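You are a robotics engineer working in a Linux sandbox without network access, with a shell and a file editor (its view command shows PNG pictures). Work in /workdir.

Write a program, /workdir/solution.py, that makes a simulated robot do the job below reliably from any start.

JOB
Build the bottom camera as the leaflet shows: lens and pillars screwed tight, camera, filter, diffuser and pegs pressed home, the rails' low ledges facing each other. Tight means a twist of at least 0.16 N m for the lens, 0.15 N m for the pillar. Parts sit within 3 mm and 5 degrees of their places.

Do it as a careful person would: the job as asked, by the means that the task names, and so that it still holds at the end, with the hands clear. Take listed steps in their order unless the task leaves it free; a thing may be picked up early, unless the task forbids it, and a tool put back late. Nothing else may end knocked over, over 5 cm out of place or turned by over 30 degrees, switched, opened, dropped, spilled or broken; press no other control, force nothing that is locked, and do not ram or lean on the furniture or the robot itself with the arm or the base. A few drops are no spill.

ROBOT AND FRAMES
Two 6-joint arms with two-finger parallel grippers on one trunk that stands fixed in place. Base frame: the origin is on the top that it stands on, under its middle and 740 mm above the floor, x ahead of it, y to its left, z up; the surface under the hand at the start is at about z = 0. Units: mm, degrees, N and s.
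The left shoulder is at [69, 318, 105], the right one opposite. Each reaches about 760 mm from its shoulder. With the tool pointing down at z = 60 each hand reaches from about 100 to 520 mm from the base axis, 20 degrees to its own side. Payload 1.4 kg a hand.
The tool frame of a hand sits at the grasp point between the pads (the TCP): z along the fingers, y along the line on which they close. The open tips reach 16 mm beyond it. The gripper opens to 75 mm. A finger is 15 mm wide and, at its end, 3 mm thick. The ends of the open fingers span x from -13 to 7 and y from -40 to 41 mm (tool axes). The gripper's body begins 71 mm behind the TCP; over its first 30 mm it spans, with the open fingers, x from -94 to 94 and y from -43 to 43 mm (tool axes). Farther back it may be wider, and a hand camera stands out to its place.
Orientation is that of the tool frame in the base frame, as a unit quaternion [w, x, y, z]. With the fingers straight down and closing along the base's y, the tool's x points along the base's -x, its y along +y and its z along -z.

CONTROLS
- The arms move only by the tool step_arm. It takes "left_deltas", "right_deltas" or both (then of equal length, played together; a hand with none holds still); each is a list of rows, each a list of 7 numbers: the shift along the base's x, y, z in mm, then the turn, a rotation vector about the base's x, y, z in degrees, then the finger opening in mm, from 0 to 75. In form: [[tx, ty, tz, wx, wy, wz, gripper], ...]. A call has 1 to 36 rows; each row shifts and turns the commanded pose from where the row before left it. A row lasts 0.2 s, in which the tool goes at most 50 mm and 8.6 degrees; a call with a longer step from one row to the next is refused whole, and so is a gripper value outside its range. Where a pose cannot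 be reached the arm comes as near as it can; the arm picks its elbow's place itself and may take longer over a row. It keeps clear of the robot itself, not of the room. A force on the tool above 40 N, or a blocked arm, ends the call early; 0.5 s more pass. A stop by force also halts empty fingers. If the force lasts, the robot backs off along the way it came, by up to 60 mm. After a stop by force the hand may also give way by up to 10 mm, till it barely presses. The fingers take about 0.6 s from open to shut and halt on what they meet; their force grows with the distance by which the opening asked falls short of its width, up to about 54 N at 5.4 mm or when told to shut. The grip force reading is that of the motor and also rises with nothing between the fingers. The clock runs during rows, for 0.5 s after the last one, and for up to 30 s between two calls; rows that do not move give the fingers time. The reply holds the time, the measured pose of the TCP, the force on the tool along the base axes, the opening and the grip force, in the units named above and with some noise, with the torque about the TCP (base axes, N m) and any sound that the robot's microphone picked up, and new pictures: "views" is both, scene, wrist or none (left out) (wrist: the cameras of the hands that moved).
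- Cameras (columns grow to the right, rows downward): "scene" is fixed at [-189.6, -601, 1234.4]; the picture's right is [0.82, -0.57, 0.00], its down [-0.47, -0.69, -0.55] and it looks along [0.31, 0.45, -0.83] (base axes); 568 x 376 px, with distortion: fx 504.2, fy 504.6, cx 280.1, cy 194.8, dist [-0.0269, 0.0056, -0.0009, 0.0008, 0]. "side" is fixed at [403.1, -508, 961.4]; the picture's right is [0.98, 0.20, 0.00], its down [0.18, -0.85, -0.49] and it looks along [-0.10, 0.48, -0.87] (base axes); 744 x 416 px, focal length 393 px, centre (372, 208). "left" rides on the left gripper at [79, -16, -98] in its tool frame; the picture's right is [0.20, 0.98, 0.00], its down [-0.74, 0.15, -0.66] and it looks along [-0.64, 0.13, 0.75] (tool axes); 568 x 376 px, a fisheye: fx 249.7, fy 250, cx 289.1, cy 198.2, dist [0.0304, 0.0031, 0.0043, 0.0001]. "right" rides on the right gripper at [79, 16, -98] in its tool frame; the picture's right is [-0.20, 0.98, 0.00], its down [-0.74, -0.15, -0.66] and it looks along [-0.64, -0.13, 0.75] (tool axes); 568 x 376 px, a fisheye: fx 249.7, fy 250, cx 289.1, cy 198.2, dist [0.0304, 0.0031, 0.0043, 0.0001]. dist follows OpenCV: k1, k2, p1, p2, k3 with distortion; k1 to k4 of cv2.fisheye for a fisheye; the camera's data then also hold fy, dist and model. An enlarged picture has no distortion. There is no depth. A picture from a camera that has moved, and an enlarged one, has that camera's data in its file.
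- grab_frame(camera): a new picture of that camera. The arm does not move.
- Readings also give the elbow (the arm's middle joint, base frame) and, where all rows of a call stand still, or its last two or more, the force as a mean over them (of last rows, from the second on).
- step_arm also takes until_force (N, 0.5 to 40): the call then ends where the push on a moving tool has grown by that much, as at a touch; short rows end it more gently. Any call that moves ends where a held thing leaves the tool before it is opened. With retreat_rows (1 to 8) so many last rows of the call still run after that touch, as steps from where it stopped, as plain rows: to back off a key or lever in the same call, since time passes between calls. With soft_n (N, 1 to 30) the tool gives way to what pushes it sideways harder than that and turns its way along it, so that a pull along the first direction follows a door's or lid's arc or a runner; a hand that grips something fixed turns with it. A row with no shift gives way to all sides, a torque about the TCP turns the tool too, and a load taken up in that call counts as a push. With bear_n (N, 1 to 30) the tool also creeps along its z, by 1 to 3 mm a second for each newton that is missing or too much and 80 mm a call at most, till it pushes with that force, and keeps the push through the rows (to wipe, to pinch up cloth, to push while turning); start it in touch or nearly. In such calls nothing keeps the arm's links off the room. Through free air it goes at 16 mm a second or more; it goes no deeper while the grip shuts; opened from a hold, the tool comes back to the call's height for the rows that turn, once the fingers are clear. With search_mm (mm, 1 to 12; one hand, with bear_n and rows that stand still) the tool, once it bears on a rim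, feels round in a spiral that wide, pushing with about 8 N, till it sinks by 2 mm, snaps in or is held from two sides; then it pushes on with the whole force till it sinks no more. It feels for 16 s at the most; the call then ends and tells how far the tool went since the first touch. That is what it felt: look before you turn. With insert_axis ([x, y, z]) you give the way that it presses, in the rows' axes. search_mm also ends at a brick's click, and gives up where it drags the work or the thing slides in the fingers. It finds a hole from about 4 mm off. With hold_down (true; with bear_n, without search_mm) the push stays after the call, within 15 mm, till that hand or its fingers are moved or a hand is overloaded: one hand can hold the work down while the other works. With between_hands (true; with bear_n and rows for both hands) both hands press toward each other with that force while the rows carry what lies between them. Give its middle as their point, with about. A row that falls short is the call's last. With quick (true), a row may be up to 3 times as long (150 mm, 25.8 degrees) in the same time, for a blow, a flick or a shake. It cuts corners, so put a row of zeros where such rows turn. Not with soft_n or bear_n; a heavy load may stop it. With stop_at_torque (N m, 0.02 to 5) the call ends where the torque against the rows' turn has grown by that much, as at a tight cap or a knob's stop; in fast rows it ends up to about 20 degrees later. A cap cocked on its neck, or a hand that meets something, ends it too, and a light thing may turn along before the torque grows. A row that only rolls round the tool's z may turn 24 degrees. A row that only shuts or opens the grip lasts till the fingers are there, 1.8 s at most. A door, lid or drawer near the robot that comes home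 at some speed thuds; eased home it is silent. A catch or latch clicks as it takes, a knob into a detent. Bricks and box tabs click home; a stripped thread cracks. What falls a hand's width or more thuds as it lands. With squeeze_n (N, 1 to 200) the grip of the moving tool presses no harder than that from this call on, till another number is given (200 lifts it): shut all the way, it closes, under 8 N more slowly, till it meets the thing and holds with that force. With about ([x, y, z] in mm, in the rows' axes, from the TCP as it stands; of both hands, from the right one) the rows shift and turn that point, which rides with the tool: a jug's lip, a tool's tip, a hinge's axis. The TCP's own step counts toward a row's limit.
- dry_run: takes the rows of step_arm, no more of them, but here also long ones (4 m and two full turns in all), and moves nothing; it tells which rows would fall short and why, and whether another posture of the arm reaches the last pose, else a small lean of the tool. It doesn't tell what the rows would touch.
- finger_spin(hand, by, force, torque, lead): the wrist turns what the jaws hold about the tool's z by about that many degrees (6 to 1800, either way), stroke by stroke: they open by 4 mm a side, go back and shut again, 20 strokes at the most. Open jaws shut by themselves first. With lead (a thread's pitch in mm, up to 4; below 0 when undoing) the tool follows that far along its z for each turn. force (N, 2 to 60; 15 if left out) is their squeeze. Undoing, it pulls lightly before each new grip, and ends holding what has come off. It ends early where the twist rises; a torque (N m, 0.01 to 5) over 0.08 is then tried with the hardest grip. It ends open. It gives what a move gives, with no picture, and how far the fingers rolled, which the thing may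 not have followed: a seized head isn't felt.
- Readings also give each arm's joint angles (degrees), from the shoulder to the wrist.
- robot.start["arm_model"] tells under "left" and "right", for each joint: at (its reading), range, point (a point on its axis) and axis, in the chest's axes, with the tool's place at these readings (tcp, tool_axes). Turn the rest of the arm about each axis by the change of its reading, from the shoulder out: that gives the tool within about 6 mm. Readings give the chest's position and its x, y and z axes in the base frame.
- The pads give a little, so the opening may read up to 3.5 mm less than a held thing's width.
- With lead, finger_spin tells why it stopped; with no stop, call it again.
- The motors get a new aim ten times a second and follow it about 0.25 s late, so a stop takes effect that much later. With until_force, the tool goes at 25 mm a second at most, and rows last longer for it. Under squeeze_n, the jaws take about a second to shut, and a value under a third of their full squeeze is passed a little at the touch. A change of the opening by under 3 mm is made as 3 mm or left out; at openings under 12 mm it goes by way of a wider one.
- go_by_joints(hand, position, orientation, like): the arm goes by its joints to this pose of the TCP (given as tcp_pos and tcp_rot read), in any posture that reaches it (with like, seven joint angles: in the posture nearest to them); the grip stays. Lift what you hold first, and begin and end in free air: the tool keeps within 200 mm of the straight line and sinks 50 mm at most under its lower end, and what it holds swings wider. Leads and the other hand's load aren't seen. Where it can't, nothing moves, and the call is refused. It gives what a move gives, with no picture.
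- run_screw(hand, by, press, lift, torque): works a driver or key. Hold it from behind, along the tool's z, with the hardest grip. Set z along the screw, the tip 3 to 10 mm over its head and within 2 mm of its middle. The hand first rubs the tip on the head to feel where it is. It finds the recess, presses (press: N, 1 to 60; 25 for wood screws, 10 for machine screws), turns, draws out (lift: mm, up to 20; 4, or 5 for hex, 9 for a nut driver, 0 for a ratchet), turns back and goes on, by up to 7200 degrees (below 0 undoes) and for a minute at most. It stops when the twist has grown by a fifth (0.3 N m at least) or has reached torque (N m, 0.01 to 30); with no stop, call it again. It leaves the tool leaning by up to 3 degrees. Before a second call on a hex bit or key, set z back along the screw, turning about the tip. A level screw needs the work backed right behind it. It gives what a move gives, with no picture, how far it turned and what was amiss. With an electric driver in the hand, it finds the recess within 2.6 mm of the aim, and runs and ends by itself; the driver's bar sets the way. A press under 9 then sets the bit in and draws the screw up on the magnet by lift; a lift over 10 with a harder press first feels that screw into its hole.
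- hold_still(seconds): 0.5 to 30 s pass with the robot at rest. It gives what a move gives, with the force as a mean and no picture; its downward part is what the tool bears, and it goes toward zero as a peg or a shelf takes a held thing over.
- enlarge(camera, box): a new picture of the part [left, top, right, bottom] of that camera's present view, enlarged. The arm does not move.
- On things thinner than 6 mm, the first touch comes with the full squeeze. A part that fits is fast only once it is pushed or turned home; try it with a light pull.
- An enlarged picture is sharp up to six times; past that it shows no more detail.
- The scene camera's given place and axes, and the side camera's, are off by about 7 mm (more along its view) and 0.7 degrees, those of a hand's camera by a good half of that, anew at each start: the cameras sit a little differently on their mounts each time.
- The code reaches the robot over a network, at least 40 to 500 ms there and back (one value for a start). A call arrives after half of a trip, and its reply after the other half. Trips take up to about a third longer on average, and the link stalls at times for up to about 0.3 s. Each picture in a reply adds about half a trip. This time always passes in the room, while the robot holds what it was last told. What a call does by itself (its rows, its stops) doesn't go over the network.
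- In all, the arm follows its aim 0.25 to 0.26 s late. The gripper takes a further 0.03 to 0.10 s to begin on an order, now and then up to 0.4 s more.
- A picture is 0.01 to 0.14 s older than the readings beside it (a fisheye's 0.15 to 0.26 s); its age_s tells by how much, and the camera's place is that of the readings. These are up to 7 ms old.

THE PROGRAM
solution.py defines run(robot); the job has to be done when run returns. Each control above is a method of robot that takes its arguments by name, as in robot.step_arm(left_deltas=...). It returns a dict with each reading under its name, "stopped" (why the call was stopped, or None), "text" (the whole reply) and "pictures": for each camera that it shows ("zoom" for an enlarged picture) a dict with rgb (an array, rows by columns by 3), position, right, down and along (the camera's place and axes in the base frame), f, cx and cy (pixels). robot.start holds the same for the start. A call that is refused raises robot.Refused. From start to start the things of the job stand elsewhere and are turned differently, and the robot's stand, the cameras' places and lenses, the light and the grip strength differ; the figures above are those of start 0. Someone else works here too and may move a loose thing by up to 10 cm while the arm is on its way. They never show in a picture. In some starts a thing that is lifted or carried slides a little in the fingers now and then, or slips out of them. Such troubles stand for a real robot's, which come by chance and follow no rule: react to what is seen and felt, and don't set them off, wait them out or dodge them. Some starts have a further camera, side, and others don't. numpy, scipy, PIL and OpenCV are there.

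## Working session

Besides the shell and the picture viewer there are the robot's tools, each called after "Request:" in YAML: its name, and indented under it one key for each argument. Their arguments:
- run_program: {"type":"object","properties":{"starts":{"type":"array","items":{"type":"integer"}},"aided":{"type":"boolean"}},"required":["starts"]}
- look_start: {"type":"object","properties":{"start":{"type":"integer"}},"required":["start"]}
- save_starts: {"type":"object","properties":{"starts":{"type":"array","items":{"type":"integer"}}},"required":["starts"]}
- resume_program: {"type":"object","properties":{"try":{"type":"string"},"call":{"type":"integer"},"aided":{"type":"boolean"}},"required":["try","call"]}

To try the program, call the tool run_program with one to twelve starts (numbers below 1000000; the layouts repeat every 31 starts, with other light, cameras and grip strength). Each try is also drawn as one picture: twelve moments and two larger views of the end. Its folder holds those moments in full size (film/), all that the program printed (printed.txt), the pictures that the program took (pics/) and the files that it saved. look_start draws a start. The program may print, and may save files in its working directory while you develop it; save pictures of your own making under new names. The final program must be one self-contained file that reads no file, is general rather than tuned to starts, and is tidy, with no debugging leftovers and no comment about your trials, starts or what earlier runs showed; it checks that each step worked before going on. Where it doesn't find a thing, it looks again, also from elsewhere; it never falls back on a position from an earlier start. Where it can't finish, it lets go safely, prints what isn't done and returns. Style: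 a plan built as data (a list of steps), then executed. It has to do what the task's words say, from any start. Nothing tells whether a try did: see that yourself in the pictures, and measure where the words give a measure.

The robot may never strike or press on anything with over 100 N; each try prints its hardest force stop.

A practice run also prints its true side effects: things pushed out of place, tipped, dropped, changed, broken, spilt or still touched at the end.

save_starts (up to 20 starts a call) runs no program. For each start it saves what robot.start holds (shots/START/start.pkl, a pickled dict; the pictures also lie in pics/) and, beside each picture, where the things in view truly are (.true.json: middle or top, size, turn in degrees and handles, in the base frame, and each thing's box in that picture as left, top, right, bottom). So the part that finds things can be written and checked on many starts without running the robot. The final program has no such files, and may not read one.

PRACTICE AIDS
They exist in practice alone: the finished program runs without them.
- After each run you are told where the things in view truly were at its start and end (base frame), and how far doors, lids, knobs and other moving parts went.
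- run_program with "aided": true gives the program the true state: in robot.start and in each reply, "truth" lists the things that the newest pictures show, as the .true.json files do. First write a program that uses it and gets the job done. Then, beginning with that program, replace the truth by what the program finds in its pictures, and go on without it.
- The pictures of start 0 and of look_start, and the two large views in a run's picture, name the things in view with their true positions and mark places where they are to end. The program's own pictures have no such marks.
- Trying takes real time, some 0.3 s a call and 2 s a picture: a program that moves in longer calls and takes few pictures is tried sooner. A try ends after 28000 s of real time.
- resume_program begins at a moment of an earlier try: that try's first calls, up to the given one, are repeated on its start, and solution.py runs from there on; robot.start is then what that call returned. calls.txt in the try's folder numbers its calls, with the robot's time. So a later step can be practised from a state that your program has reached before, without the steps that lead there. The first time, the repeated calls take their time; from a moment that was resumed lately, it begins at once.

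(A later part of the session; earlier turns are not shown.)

```bash
cd /workdir/dev; cat dbg.py; cat build.py; cat lay.py; cat t28.py; cat t29.py; cat t2.py; cat sub.py
```

```text
import sys,os,time,pickle; sys.path.insert(0,'/workdir/dev'); sys.path.insert(0,'/workdir')
os.environ['OMP_NUM_THREADS']=os.environ['OPENBLAS_NUM_THREADS']='1'
import main
from main import *
cv2.setNumThreads(1)
np.set_printoptions(precision=2,suppress=True,linewidth=200)
KINDS={'camera base':BASE,'camera':CAMERA,'lens':LENS,'lens filter':FILTER,'pillar':PILLAR,'brass peg':PEG,'carrier plate':PLATE,'ring light':LIGHT,'diffuser ring':DIFFUSER,'board rail':RAIL}
def truepose(t):
    R=turned(EZ,t['yaw'])@turned(EY,90 if t['tilt']>45 else 0); return pose(np.array(t['centre'])-R[:3,2]*t['size'][2]/2)@R
class Log:
    def __init__(s,robot):
        s.robot=robot; s.start=robot.start; s.Refused=robot.Refused; s.last=robot.start; s.n=0; s.truth=robot.start.get('truth'); s.f=open('log.txt','w'); s.g=open('texts.txt','w'); s.pic=0; s.t0=time.time(); s.wall=4200; s.troubles=99
    def p(s,*a):
        print('[%d %.0f]'%(s.n,s.last['t']),*a,file=s.f,flush=True)
        if isinstance(a[0],str) and a[0]=='TROUBLE':
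            s.troubles-=1
            if s.troubles<=0: raise SystemExit
    def tr(s,p): return terr(None,s,p).split(' est')[0]
    def rel(s,p,goal,tag=''): s.p('   REL',tag,twist(inv(goal)@p.pose),s.tr(p))
    def __getattr__(s,n):
        def f(**k):
            if time.time()-s.t0>s.wall: s.p('WALL LIMIT'); raise SystemExit
            r=getattr(s.robot,n)(**k); s.n+=1
            if 'left_tcp_pos' in r: s.last=r
            if r.get('truth'): s.truth=r['truth']
            x=[l for l in r['text'].split('\n') if not re.match(r"stops so far|(left|right)(_(tcp|force|mean|wrist|grip|grasp|joint|elbow)| joints allow)|chest|t:|truth|picture",l) and l.strip()]
            if n in('enlarge','grab_frame'): x=[]
            print(s.n,n,{a:((len(b),np.sum(b,0)[:6].round(1).tolist()) if 'deltas' in a else b) for a,b in k.items() if a!='box'},x,*[(h[0],r[h+'_joint angles'],r[h+'_force'],r[h+'_wrist_torque'],r[h+'_grip_width']) for h in ('left','right') if h+'_force' in r and (h+'_deltas' in k or k.get('hand')==h)],file=s.g,flush=True)
            if x: s.p('   TEXT',n,' | '.join(x)[:400])
            return r
        return f
def overlay(cell,arm,view,parts):
    im=np.ascontiguousarray((255*(view.rgb[:,:,::-1]/255)**.75).astype(np.uint8))
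    for part in parts:
        T=inv(arm.camera_place.pose)@part.pose; P,_=part.shape.edges(inv(T)[:3,3],view.focal[0]); X=apply(T,P); X=X[view.shows(X)]
        if len(X) and not isinstance(part.shape,Fingers): X=X[~cell.hidden(arm,X,[part])]
        for u in view.pixels(X): cv2.circle(im,tuple((u*16).astype(int)),18,(0,0,255) if part.parent is not arm else (255,0,255),-1,cv2.LINE_AA,4)
    return im
def hook(R):
    os.makedirs('ov',exist_ok=True)
    obs,fit0=Cell.observe,View.fit
    def fit(s,*a,**k): R.fit=fit0(s,*a,**k); return R.fit
    def observe(s,arm,view,part,*a,**k):
        before=inv(arm.camera_place.pose)@part.pose; t0=time.process_time()
        r=obs(s,arm,view,part,*a,**k); f=R.fit
        if f: R.p('     obs',part.kind.name,'OK ' if r else 'BAD','q%.2f v%.1f s%.0f'%(f.quality,f.share,f.surprise),difference(arm.camera_place.pose@f.pose,arm.camera_place.pose@before),'%.2fs'%(time.process_time()-t0))
        view.__dict__.setdefault('seen',[]).append(part)
        cv2.imwrite('ov/%04d.jpg'%R.n,overlay(s,arm,view,view.seen),[1,85])
        return r
    Cell.observe=observe; View.fit=fit
def terr(cell,R,part):
    T=[t for t in R.truth or [] if KINDS.get(t['name']) is part.kind]
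    if not T: return 'no truth'
    c=apply(part.pose,EZ*T[0]['size'][2]/2); t=min(T,key=lambda t:norm(c-t['centre']))
    I=lambda v:np.array(v,int).tolist()
    return f"{part.kind.name} {I(t['centre'])} yaw {I(t['yaw'])} tilt {t['tilt']} z {I(t['foot_top_z'])} est {c.round(1)} lean {lean(part.pose):.1f}"
def save(cell,R,name):
    for o in [cell]+cell.arms: o.robot=None
    pickle.dump((cell,R.n),open(f'{name}.pkl','wb'))
    for o in [cell]+cell.arms: o.robot=R
    R.p('CHECKPOINT',name)
def load(R,path):
    cell,R.n=pickle.load(open('/workdir/runs/'+path,'rb'))
    for o in [cell]+cell.arms: o.robot=R
    K={k.name:k for k in [*KINDS.values(),HOLDER]}
    for p in cell.parts: p.kind=K[p.kind.name]
    cell.__dict__.setdefault('loose',0)
    for a in cell.arms: a.cell=cell; a.__dict__.setdefault('shunned',np.zeros((0,6)))
    return cell
def part(cell,kind,k=0): return [p for p in cell.parts if p.kind.name==kind][k]
def resync(cell,R,p):
    T=[t for t in R.truth if KINDS.get(t['name']) is p.kind]
    t=min(T,key=lambda t:norm(p.middle-t['centre'])); p.reset(truepose(t),resting(1,1))
def rel(cell,R,p,goal):
    R.p('   REL',p.kind.name,twist(inv(goal)@p.pose),'|',terr(cell,R,p).split(' est')[0])
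def st(R,a,tag=''):
    R.p('   ST',tag,'pos',a.pose[:3,3],'aim-read',difference(a.aim,a.read_pose()),'F',a.reading('force'),'T',a.reading('wrist_torque'),'w',a.reading('grip_width'),a.reading('grasp_force'))
def bring(cell,R,p,goal):
    t=time.process_time(); legs=route(cell,p,goal()); R.p('ROUTE',[(a.side,n,twist(T).round()) for a,n,T in legs],round(route.cost,1),round(time.process_time()-t,1))
    for a,n,T in legs[:-1]:
        pick(cell,a,p,n); R.p(terr(cell,R,p), twist(p.value@p.kind.grasps[n].tool))
        set_down(cell,a,n,T); R.p(terr(cell,R,p))
    a,n,_=legs[-1]
    pick(cell,a,p,n); R.p(terr(cell,R,p), twist(p.value@p.kind.grasps[n].tool))
    turn=easiest_turn(cell,a,p,n,goal()); return a,n,turn,lambda h: raised(goal()@turn,h)@inv(p.value)
def report(cell,R):
    import lay; cwd=os.getcwd(); s=int(cwd.split('start')[-1])%31; os.chdir('/workdir'); T=lay.things(s); os.chdir(cwd)
    R.p('BENCH',twist(cell.bench.pose),'leaflet',cell.bench.leaflet is not None and twist(inv(cell.bench.pose)@cell.bench.leaflet)); o=[]
    for p in cell.parts:
        C=[t for t in T if KINDS.get(t['name']) is p.kind]
        if not C: o.append(f'{p.kind.name} {p.middle.round()}'); continue
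        c=apply(p.pose,EZ*C[0]['size'][2]/2); t=min(C,key=lambda t:norm(c-t['centre'])); yaw=np.degrees(np.arctan2(p.pose[1,0],p.pose[0,0]))
        o.append(f"{p.kind.name} {norm(c-t['centre']):.0f}"+(f" y{(yaw-t['yaw']+90)%360-90:.0f}" if p.kind is RAIL else ''))
    R.p('STOCK','; '.join(o))
def go(robot,resume=None,steps=None,stop=99,wall=4200,troubles=6):
    R=Log(robot); R.wall=wall; R.troubles=troubles; hook(R); t0=time.process_time(); sv0,co0=main.survey,main.carry_out
    if resume:
        cell=load(R,resume+'.pkl'); mounted=[cell.parts[i] for i in cell.mounted]
        for a in cell.arms: a.grasp=None
        main.Cell=lambda robot: cell; main.survey=lambda *a: None
    else:
        def survey(cell,stock):
            try: sv0(cell,stock)
            finally: report(cell,R)
            cell.mounted=[]; save(cell,R,'c0')
        main.survey=survey; mounted=[]
    def carry_out(cell,step,done):
        i=len(done)
        if i<len(mounted): done[mounted[i]]=step; return
        if i>=stop: raise SystemExit
        co0(cell,step,done); cell.mounted=[cell.parts.index(q) for q in done]; save(cell,R,'c%d'%(i+1))
    main.carry_out=carry_out
    try: main.run(R)
    except SystemExit: pass
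    except Exception: import traceback; R.p('CRASH',traceback.format_exc()); print('CRASH')
    R.p('FINISHED cpu',round(time.process_time()-t0))
def goal_of(cell,kind,k=0):
    step=[s for s in PLAN if s.kind is kind][k%sum(s.kind is kind for s in PLAN)]
    return (part(cell,'base').pose if step.on is BASE else goal_of(cell,step.on)[0])@step.place,step
def drops(robot,kinds,wall=1500,resume=None):
    R=Log(robot); R.wall=wall; hook(R); rng=np.random.default_rng(int(os.getcwd().split('start')[-1]))
    try:
        if resume: cell=load(R,resume+'.pkl')
        else:
            cell=Cell(R)
            try: survey(cell,STOCK)
            finally: report(cell,R)
            cell.mounted=[]; save(cell,R,'c0')
        count={}
        for kind in kinds:
            k=count[kind]=count.get(kind,-1)+1; P=[p for p in cell.parts if p.kind is kind]; p=P[k%len(P)]; goal,step=goal_of(cell,kind,k)
            for attempt in range(3):
              try:
                if attempt: recover(cell); locate(cell,p)
                a,g,T=route(cell,p,goal,step.leeway)[0]; pick(cell,a,p,g)
                T=T@easiest_turn(cell,a,p,g,T,step.leeway); way=cell.path(a,a.solve(raised(T,30)@inv(p.value)))
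                share=rng.choice([0,.25,.25,.5,1]); mid=a.angles+share*(way[0]-a.angles)
                if share: a.follow([mid],35,rest=0)
                R.p('DROP',kind.name,share,p.middle); a.set_grip(g.width+7); break
              except (Trouble,R.Refused) as e: R.p('TROUBLE0',e)
            for attempt in range(3):
              try:
                recover(cell)
                if not isinstance(p.parent,Arm): locate(cell,p)
                R.p('FOUND',terr(cell,R,p)); save(cell,R,'d%d'%R.n)
                a,g,T=route(cell,p,goal,step.leeway)[0]
                if a.held is not p: pick(cell,a,p,g)
                R.p('PICKED',terr(cell,R,p),'zdot %.2f'%p.pose[2,2])
                for T in stopovers(cell,p,cell.obstacles(a,[p],alone=True),60,also=[pose()]*(kind in (RAIL,PLATE))):
                    if np.isfinite(hold_costs(a,kind,[a.grasp],T,cell.obstacles(a,[p],alone=True)).min()): set_down(cell,a,T); break
                R.p('DONE',kind.name,a.held); break
              except (Trouble,R.Refused) as e:
                R.p('TROUBLE1',e,[(t['centre'],t['tilt']) for t in R.truth if KINDS.get(t['name']) is kind])
                if 'be found' in str(e): break
            for a in cell.arms:
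                if a.held: a.set_grip(75); cell.parts.remove(a.held); a.held=None
    except SystemExit: pass
    except Exception: import traceback; R.p('CRASH',traceback.format_exc()); print('CRASH')
    R.p('FINISHED')
import glob,sys,re
src=''.join(open(f).read() for f in sorted(glob.glob('/workdir/dev/src/[0-9]*.py'))).rstrip()+'\n'
open('/workdir/dev/main.py','w').write(src)
open('/workdir/dev/final.py','w').write(''.join(l for l in src.splitlines(True) if not re.search(r'robot\.(p|rel)\(|route\.cost =',l)))
from t2 import *
rng=np.random.default_rng(5)
def full_world(s):
    cell=world(s); P=[p for p in cell.parts if p.kind is PEG]; X=np.array([p.pose[:3,3] for p in P])
    d=unit(np.linalg.svd(X-X.mean(0))[2][0]); c=X.mean(0)*(1,1,0)
    if len(P)==3:
        best=max((1,-1),key=lambda k: norm(c+k*25*d-cell.the(BASE).middle)); c=c+best*25*d
        cell.add(PEG,pose(c+best*75*d+6*EZ),resting(1,1))
    cell.add(HOLDER,pose(c,(0,0,np.degrees(np.arctan2(d[1],d[0])))),resting(1,1)); return cell
def fall(cell,p):
    ob=Obstacles(cell.things([p]),cell.bench); B=p.shape.balls(); rest=[r for r in p.kind.rests if lean(r)>45][0]; m=apply(rest,p.shape.centroid())
    def T(x): return pose(x[...,:3]*(1,1,0),x[...,:3]*EZ)@pose(-m*(1,1,0))@rest
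    def gap(x): return ob.gaps(apply(T(x),B[:,:3]),B[:,3],floor=-99)
    for _ in range(200):
        at=p.middle+rng.exponential(.15)*(cell.the(BASE).middle-p.middle)+rng.normal(0,25,3); x=np.array([at[0],at[1],rng.uniform(0,360)])
        if gap(x[None])[0]>0: break
    d=np.array([-np.sin(np.radians(x[2])),np.cos(np.radians(x[2])),0]); way=x+np.outer(np.arange(0,rng.exponential(70)+1,1),d); g=gap(way)
    if (g<0).any():
        x=way[max(0,(g<0).argmax()-1)]
        for _ in range(rng.integers(0,30)):
            t=x+rng.normal(size=(30,3))*(1,1,2); t[0]=x; ok=gap(t)>=0; ok[0]=True; t=t[ok]; x=t[(t@d).argmax()]
        x=x-d*rng.exponential(4)
        return T(x),True
    return T(way[-1]),False
if __name__=='__main__':
  N=int(sys.argv[1]); out=[]
  for s in map(int,sys.argv[2:]):
    cell=full_world(s); done=[]
    for step in PLAN:
        c=[p for p in cell.parts if p.kind is step.kind and p not in done]
        if not c: continue
        p=c[0]; done.append(p); home=p.pose
        if p.kind in (PEG,PILLAR,LENS):
            for k in range(N):
                p.reset(home,resting(1,1)); T,touch=fall(cell,p); p.reset(T,resting(1,1))
                cost=min(hold_costs(a,p.kind,p.kind.grasps,T,cell.obstacles(a,[p],alone=True),sk).min() for a in cell.arms for sk in p.kind.skews[:1])
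                if not np.isfinite(cost): cost=min(hold_costs(a,p.kind,p.kind.grasps,T,cell.obstacles(a,[p],alone=True),sk).min() for a in cell.arms for sk in p.kind.skews[1:])
                out.append((p.kind.name,touch,np.isfinite(cost)))
                if not np.isfinite(cost):
                    B=p.shape.balls(); names=[q.kind.name for q in cell.parts if q is not p]; names=['wall','leaflet','mast','col','col']+names
                    g=[Obstacles([t],cell.bench).gaps(apply(T,B[:,:3])[None],B[:,3],floor=-99)[0] for t in cell.things([p])]
                    print(s,p.kind.name,touch,p.middle.round(),round(np.degrees(np.arctan2(T[1,2],T[0,2]))),[(names[i],round(g[i])) for i in np.argsort(g)[:2] if g[i]<29],flush=True)
                    pickle.dump((s,len(done),T),open(f'/workdir/dev/cramp/{s}_{len(done)}_{k}.pkl','wb'))
        p.reset(step.place,resting(1,1),part(cell,step.on.name))
  for n in ('lens','pillar','peg'):
    o=np.array([x[1:] for x in out if x[0]==n]); print(n,len(o),'touch',o[:,0].sum(),'fail',(~o[:,1]).sum())
from t28 import *
import glob
def G(*a,play=6,**k):
    g=grasps(*a,**k)
    for x in g: x.width+=play-PLAY
    return g
TL=(35,50,70,90,110,130,145)
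def along(z,w):
    return [Grasp(pose((0,0,z))@turned(EX,90)@turned(EZ,y)@pose((0,0,-12)),w+7-PLAY,0,False) for y in (0,180)]
def ends(z,w,play): return [Grasp(pose((0,0,z))@turned(EX,90)@turned(EY,0)@turned(EZ,y)@pose((0,0,-12)),w+play-PLAY,0,False) for y in (0,180)]
SETS={PEG:{'tight':G((0,0,42),14,TL+tuple(-t for t in TL),12),'z18':G((0,0,18),14,TL+tuple(-t for t in TL),12),'z18w':G((0,0,18),14,TL+tuple(-t for t in TL),12,play=13),
 'top':G((0,0,66),6,TL+tuple(-t for t in TL),11),'foot':G((0,0,0),7,TL+tuple(-t for t in TL),11),'len':ends(33.5,68,7)},
 PILLAR:{'tight':G((0,0,54),26,TL+tuple(-t for t in TL),12.5),'z18':G((0,0,15),26,TL+tuple(-t for t in TL),12),'pin':G((0,0,89),7,TL+tuple(-t for t in TL),10),'pinw':G((0,0,89),7,TL+tuple(-t for t in TL),10,play=11)},
 LENS:{'tight':G((0,0,24),34,TL+tuple(-t for t in TL),11),'len':ends(24,48,10)}}
if __name__=='__main__':
  W={}
  for f in sorted(glob.glob('cramp/*.pkl')):
    s,n,T=pickle.load(open(f,'rb')); cell=full_world(s) if s not in W else pickle.loads(W[s])
    cell=full_world(s); done=[]
    for step in PLAN:
        c=[p for p in cell.parts if p.kind is step.kind and p not in done]
        if not c: continue
        p=c[0]; done.append(p)
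        if len(done)==n: break
        p.reset(step.place,resting(1,1),part(cell,step.on.name))
    p.reset(T,resting(1,1)); ob={a:cell.obstacles(a,[p],alone=True) for a in cell.arms}
    print(f[6:-4],p.kind.name,p.middle.round(),{k:round(float(min(hold_costs(a,p.kind,g,T,ob[a]).min() for a in cell.arms)),1) for k,g in SETS[p.kind].items()},flush=True)
from sv import *
import time
class FR:
    Refused=KeyError
    def p(s,*a): pass
def world(s):
    d=pickle.load(open(f'/workdir/shots/{s}/start.pkl','rb')); R=FR(); R.start=d; cell=Cell(R); T=alltruth(s); B=cell.bench; B.find_top(Scan(cell))
    for t in T:
        K=KINDS[t['name']]; P=truepose(t)
        cell.add(K,P,resting(1,1))
    B.leaflet=B.pose@pose((-200,0,0)); cell.wary=False; B.bare=B.is_on(B.GRID)
    return cell
if __name__=='__main__':
  for s in map(int,sys.argv[1:]):
    cell=world(s); done=[]; out=[]; t0=time.process_time()
    for step in PLAN:
        sup=part(cell,step.on.name); c=[p for p in cell.parts if p.kind is step.kind and p not in done]
        if not c: continue
        p=min(c,key=lambda part: min(hold_costs(arm, part.kind, part.kind.grasps, part.pose, cell.obstacles(arm, [part], alone=True)).min() for arm in cell.arms))
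        done.append(p)
        try: legs=route(cell,p,sup.pose@step.place,step.leeway); o='%d:%.0f'%(len(legs),route.cost)
        except Trouble: 
            ob={a:cell.obstacles(a,[p],alone=True) for a in cell.arms}
            o='FAIL(%s%s)'%tuple('+-'[not any(np.isfinite(hold_costs(a,p.kind,p.kind.grasps,T,ob[a],k)[[bool(m) or g.mounts for g in p.kind.grasps]]).any() for a in cell.arms for k in K)] for T,m,K in ((p.pose,1,p.kind.skews),(sup.pose@step.place,0,step.leeway)))
        p.reset(step.place,resting(1,1),sup)
        if step.thread: o+='a%d/%d'%max([(w,7.5*len(a)-7.5,180-lean(g.tool)) for h in cell.arms for g in p.kind.grasps if lean(g.tool)>115 for w,a in arcs(cell,h,p,g)],default=(0,0,0))[1:]
        out.append(step.kind.name[:3]+o)
    print(s,round(time.process_time()-t0),*out,flush=True)
import glob
def sub(p,*pairs):
    p=glob.glob('/workdir/dev/src/'+p+'*')[0] if '/' not in p else p
    s=open(p).read()
    for a,b in pairs:
        assert a in s,(p,a)
        s=s.replace(a,b)
    open(p,'w').write(s)cat: lay.py: No such file or directory
```

```bash
cd /workdir; cat lay.py; grep -n -B14 "slid" runs/040_start6/log.txt | cut -c1-190 | head -50; ls runs | tail -40 | tr '\n' ' '; cat dev/sv.py | head -30
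```

```text
import json,glob,numpy as np,cv2,pickle
def things(s):
    out={}
    for f in glob.glob(f'shots/{s}/pics/*.true.json'):
        for t in json.load(open(f))['things']:
            out[(t['name'],tuple(t['centre']))]=t
    return list(out.values())
if __name__=='__main__':
    tiles=[]
    col={'camera base':(180,180,180),'carrier plate':(0,0,0),'ring light':(0,0,255),'board rail':(0,200,220),'camera':(255,0,0),'lens':(60,60,60),'lens filter':(0,120,255),'pillar':(150,100,150),'diffuser ring':(200,200,100),'brass peg':(0,150,150)}
    for s in range(16):
        im=np.full((330,560,3),255,np.uint8); k=0.4
        P=lambda x,y:(int(300-y*k),int(290-x*k))
        for sy in (300,-300):
            cv2.circle(im,P(60,sy),int(520*k),(220,255,220),1); cv2.circle(im,P(60,sy),15,(0,200,0),2)
        T=things(s)
        for t in T:
            x,y,z=t['centre'];a=np.radians(t['yaw']);L,W,H=t['size']
            if t['tilt']>45: L=H
            u=np.array([np.cos(a),np.sin(a)]);v=np.array([-u[1],u[0]])
            pts=np.array([P(*(np.array([x,y])+i*L/2*u+j*W/2*v)) for i,j in((1,1),(1,-1),(-1,-1),(-1,1))])
            cv2.polylines(im,[pts],True,col.get(t['name'],(255,0,255)),2)
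            cv2.line(im,P(x,y),P(*(np.array([x,y])+L/2*u)),(255,0,255),1)
        cv2.putText(im,f'{s} n={len(T)}',(5,20),0,0.6,(0,0,0),1)
        cv2.rectangle(im,(0,0),(559,329),(0,0,0),1)
        tiles.append(im)
        print(s,[(t['name'],t['centre'],t['yaw'],t['size']) for t in T if t['name'] in('camera base','carrier plate')], set((t['name'],tuple(t['size']),t['tilt']) for t in T)-set((t['name'],tuple(t['size']),t['tilt']) for t in things(0)))
    cv2.imwrite('pics/lay.png',np.vstack([np.hstack(tiles[r*4:r*4+4]) for r in range(4)]))
760-[351 861]       miss [-4.4   4.05 16.91  0.69  0.33 -0.12] sag [0. 0. 0. 0. 0. 0.]
761-[353 865]      obs pillar OK  q0.59 v0.8 s0 [-0.25  0.03  1.51 -0.07 -0.18 -0.22] 0.99s
762-[353 865]       miss [-2.69 -0.46 -3.51 -0.03  0.83 -0.31] sag [-0.02  0.04  0.27 -0.12 -0.54  0.03]
763-[355 870]      obs pillar OK  q0.57 v0.8 s0 [-0.29 -0.11  1.42 -0.13 -0.16 -0.27] 0.99s
764-[355 870]       miss [-0.18  0.95 -0.37  0.5   0.23  0.1 ] sag [ 0.03 -0.28  0.49 -0.39 -0.64  0.25]
765-[359 877]      obs pillar OK  q0.50 v1.0 s0 [-0.    1.06  0.31 -0.25 -0.02  0.  ] 0.50s
766-[362 885]      obs pillar OK  q0.49 v1.0 s2 [-0.28 -1.76  0.93  0.3   0.3  -0.07] 0.61s
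767-[362 885]       miss [-0.42  1.09 11.67 -0.19  0.27 -0.12] sag [0. 0. 0. 0. 0. 0.]
768-[364 888]      obs pillar OK  q0.48 v1.0 s1 [ 1.05  0.47  0.51  0.36  0.03 -0.09] 0.74s
769-[364 888]       miss [-0.31  0.4  -3.11  0.01  0.32  0.06] sag [ 0.22  0.11  0.36 -0.32 -0.14  0.33]
770-[364 888]       miss [-0.3   0.39 27.89  0.01  0.32  0.06] sag [ 0.22  0.11  0.36 -0.32 -0.14  0.33]
771-[366 892]      obs pillar OK  q0.50 v1.0 s1 [-0.3   1.28 -0.54  0.1  -0.24 -0.05] 0.69s
772-[366 892]       miss [ 0.14  1.06  1.74  0.39 -0.21 -0.1 ] sag [ 0.2  -0.15  0.47 -0.43 -0.14  0.23]
773-[369 897]      obs pillar OK  q0.67 v0.8 s3 [ 0.94 34.94  3.47 30.73 -1.23 -0.06] 0.72s
774:[369 897] TROUBLE the pillar has slid in the fingers
031_start1 031_start11 031_start3 031_start5 032_start1 033_start1 034_start0 034_start1 034_start2 034_start3 035_start1 035_start11 035_start2 035_start3 035_start5 035_start6 035_start7 035_start9 036_start0 036_start10 036_start2 036_start4 036_start6 036_start8 038_start10 038_start6 039_start0 039_start10 039_start12 039_start13 039_start14 039_start15 039_start33 039_start34 039_start37 039_start4 039_start40 039_start8 040_start14 040_start6 import sys; sys.path.insert(0,'/workdir/dev')
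from dbg import *
import glob,json
class F:
    def p(s,*a): pass
def alltruth(s):
    import lay; cwd=os.getcwd(); os.chdir('/workdir'); T=lay.things(s); os.chdir(cwd)
    return T
def setup(s):
    run=sorted(glob.glob(f'/workdir/runs/0[23][09]_start{s}/data.pkl'))[-1]
    d=pickle.load(open(run,'rb')); R=F(); cell=load(R,run.split('runs/')[1].replace('data','s'))
    T={}
    for v in d['views']:
        for t in v[3] or []:
            if not any(u['name']==t['name'] and norm(np.subtract(u['centre'],t['centre']))<12 for u in T.values()): T[len(T)]=t
    return cell,d,list(T.values())
def goto(cell,v):
    a=cell.arms[v[0]=='right']; a.reply=v[4]; view=View(v[2]); a.moved_to(view.read_pose@inv(a.read_camera)); return a,view
def calibrated(s):
    cell,d,T=setup(s)
    for t in T: cell.add(KINDS[t['name']],truepose(t),resting(1,1))
    for p in cell.parts:
        if lean(p.pose)>45: p.loosen(resting(1,1))
    order=[2,3,4,9,10,8,1,0,7,6,5,11]
    for rep in range(2):
      for i in order:
        a,view=goto(cell,d['views'][i])
        for p in sorted(cell.parts,key=lambda p:-p.shape.bounds()[1])[:99 if rep else 6]:
            if view.shows(apply(inv(a.camera_place.pose),p.middle),30): cell.observe(a,view,p,least_quality=.55)
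    return cell,d,T
```

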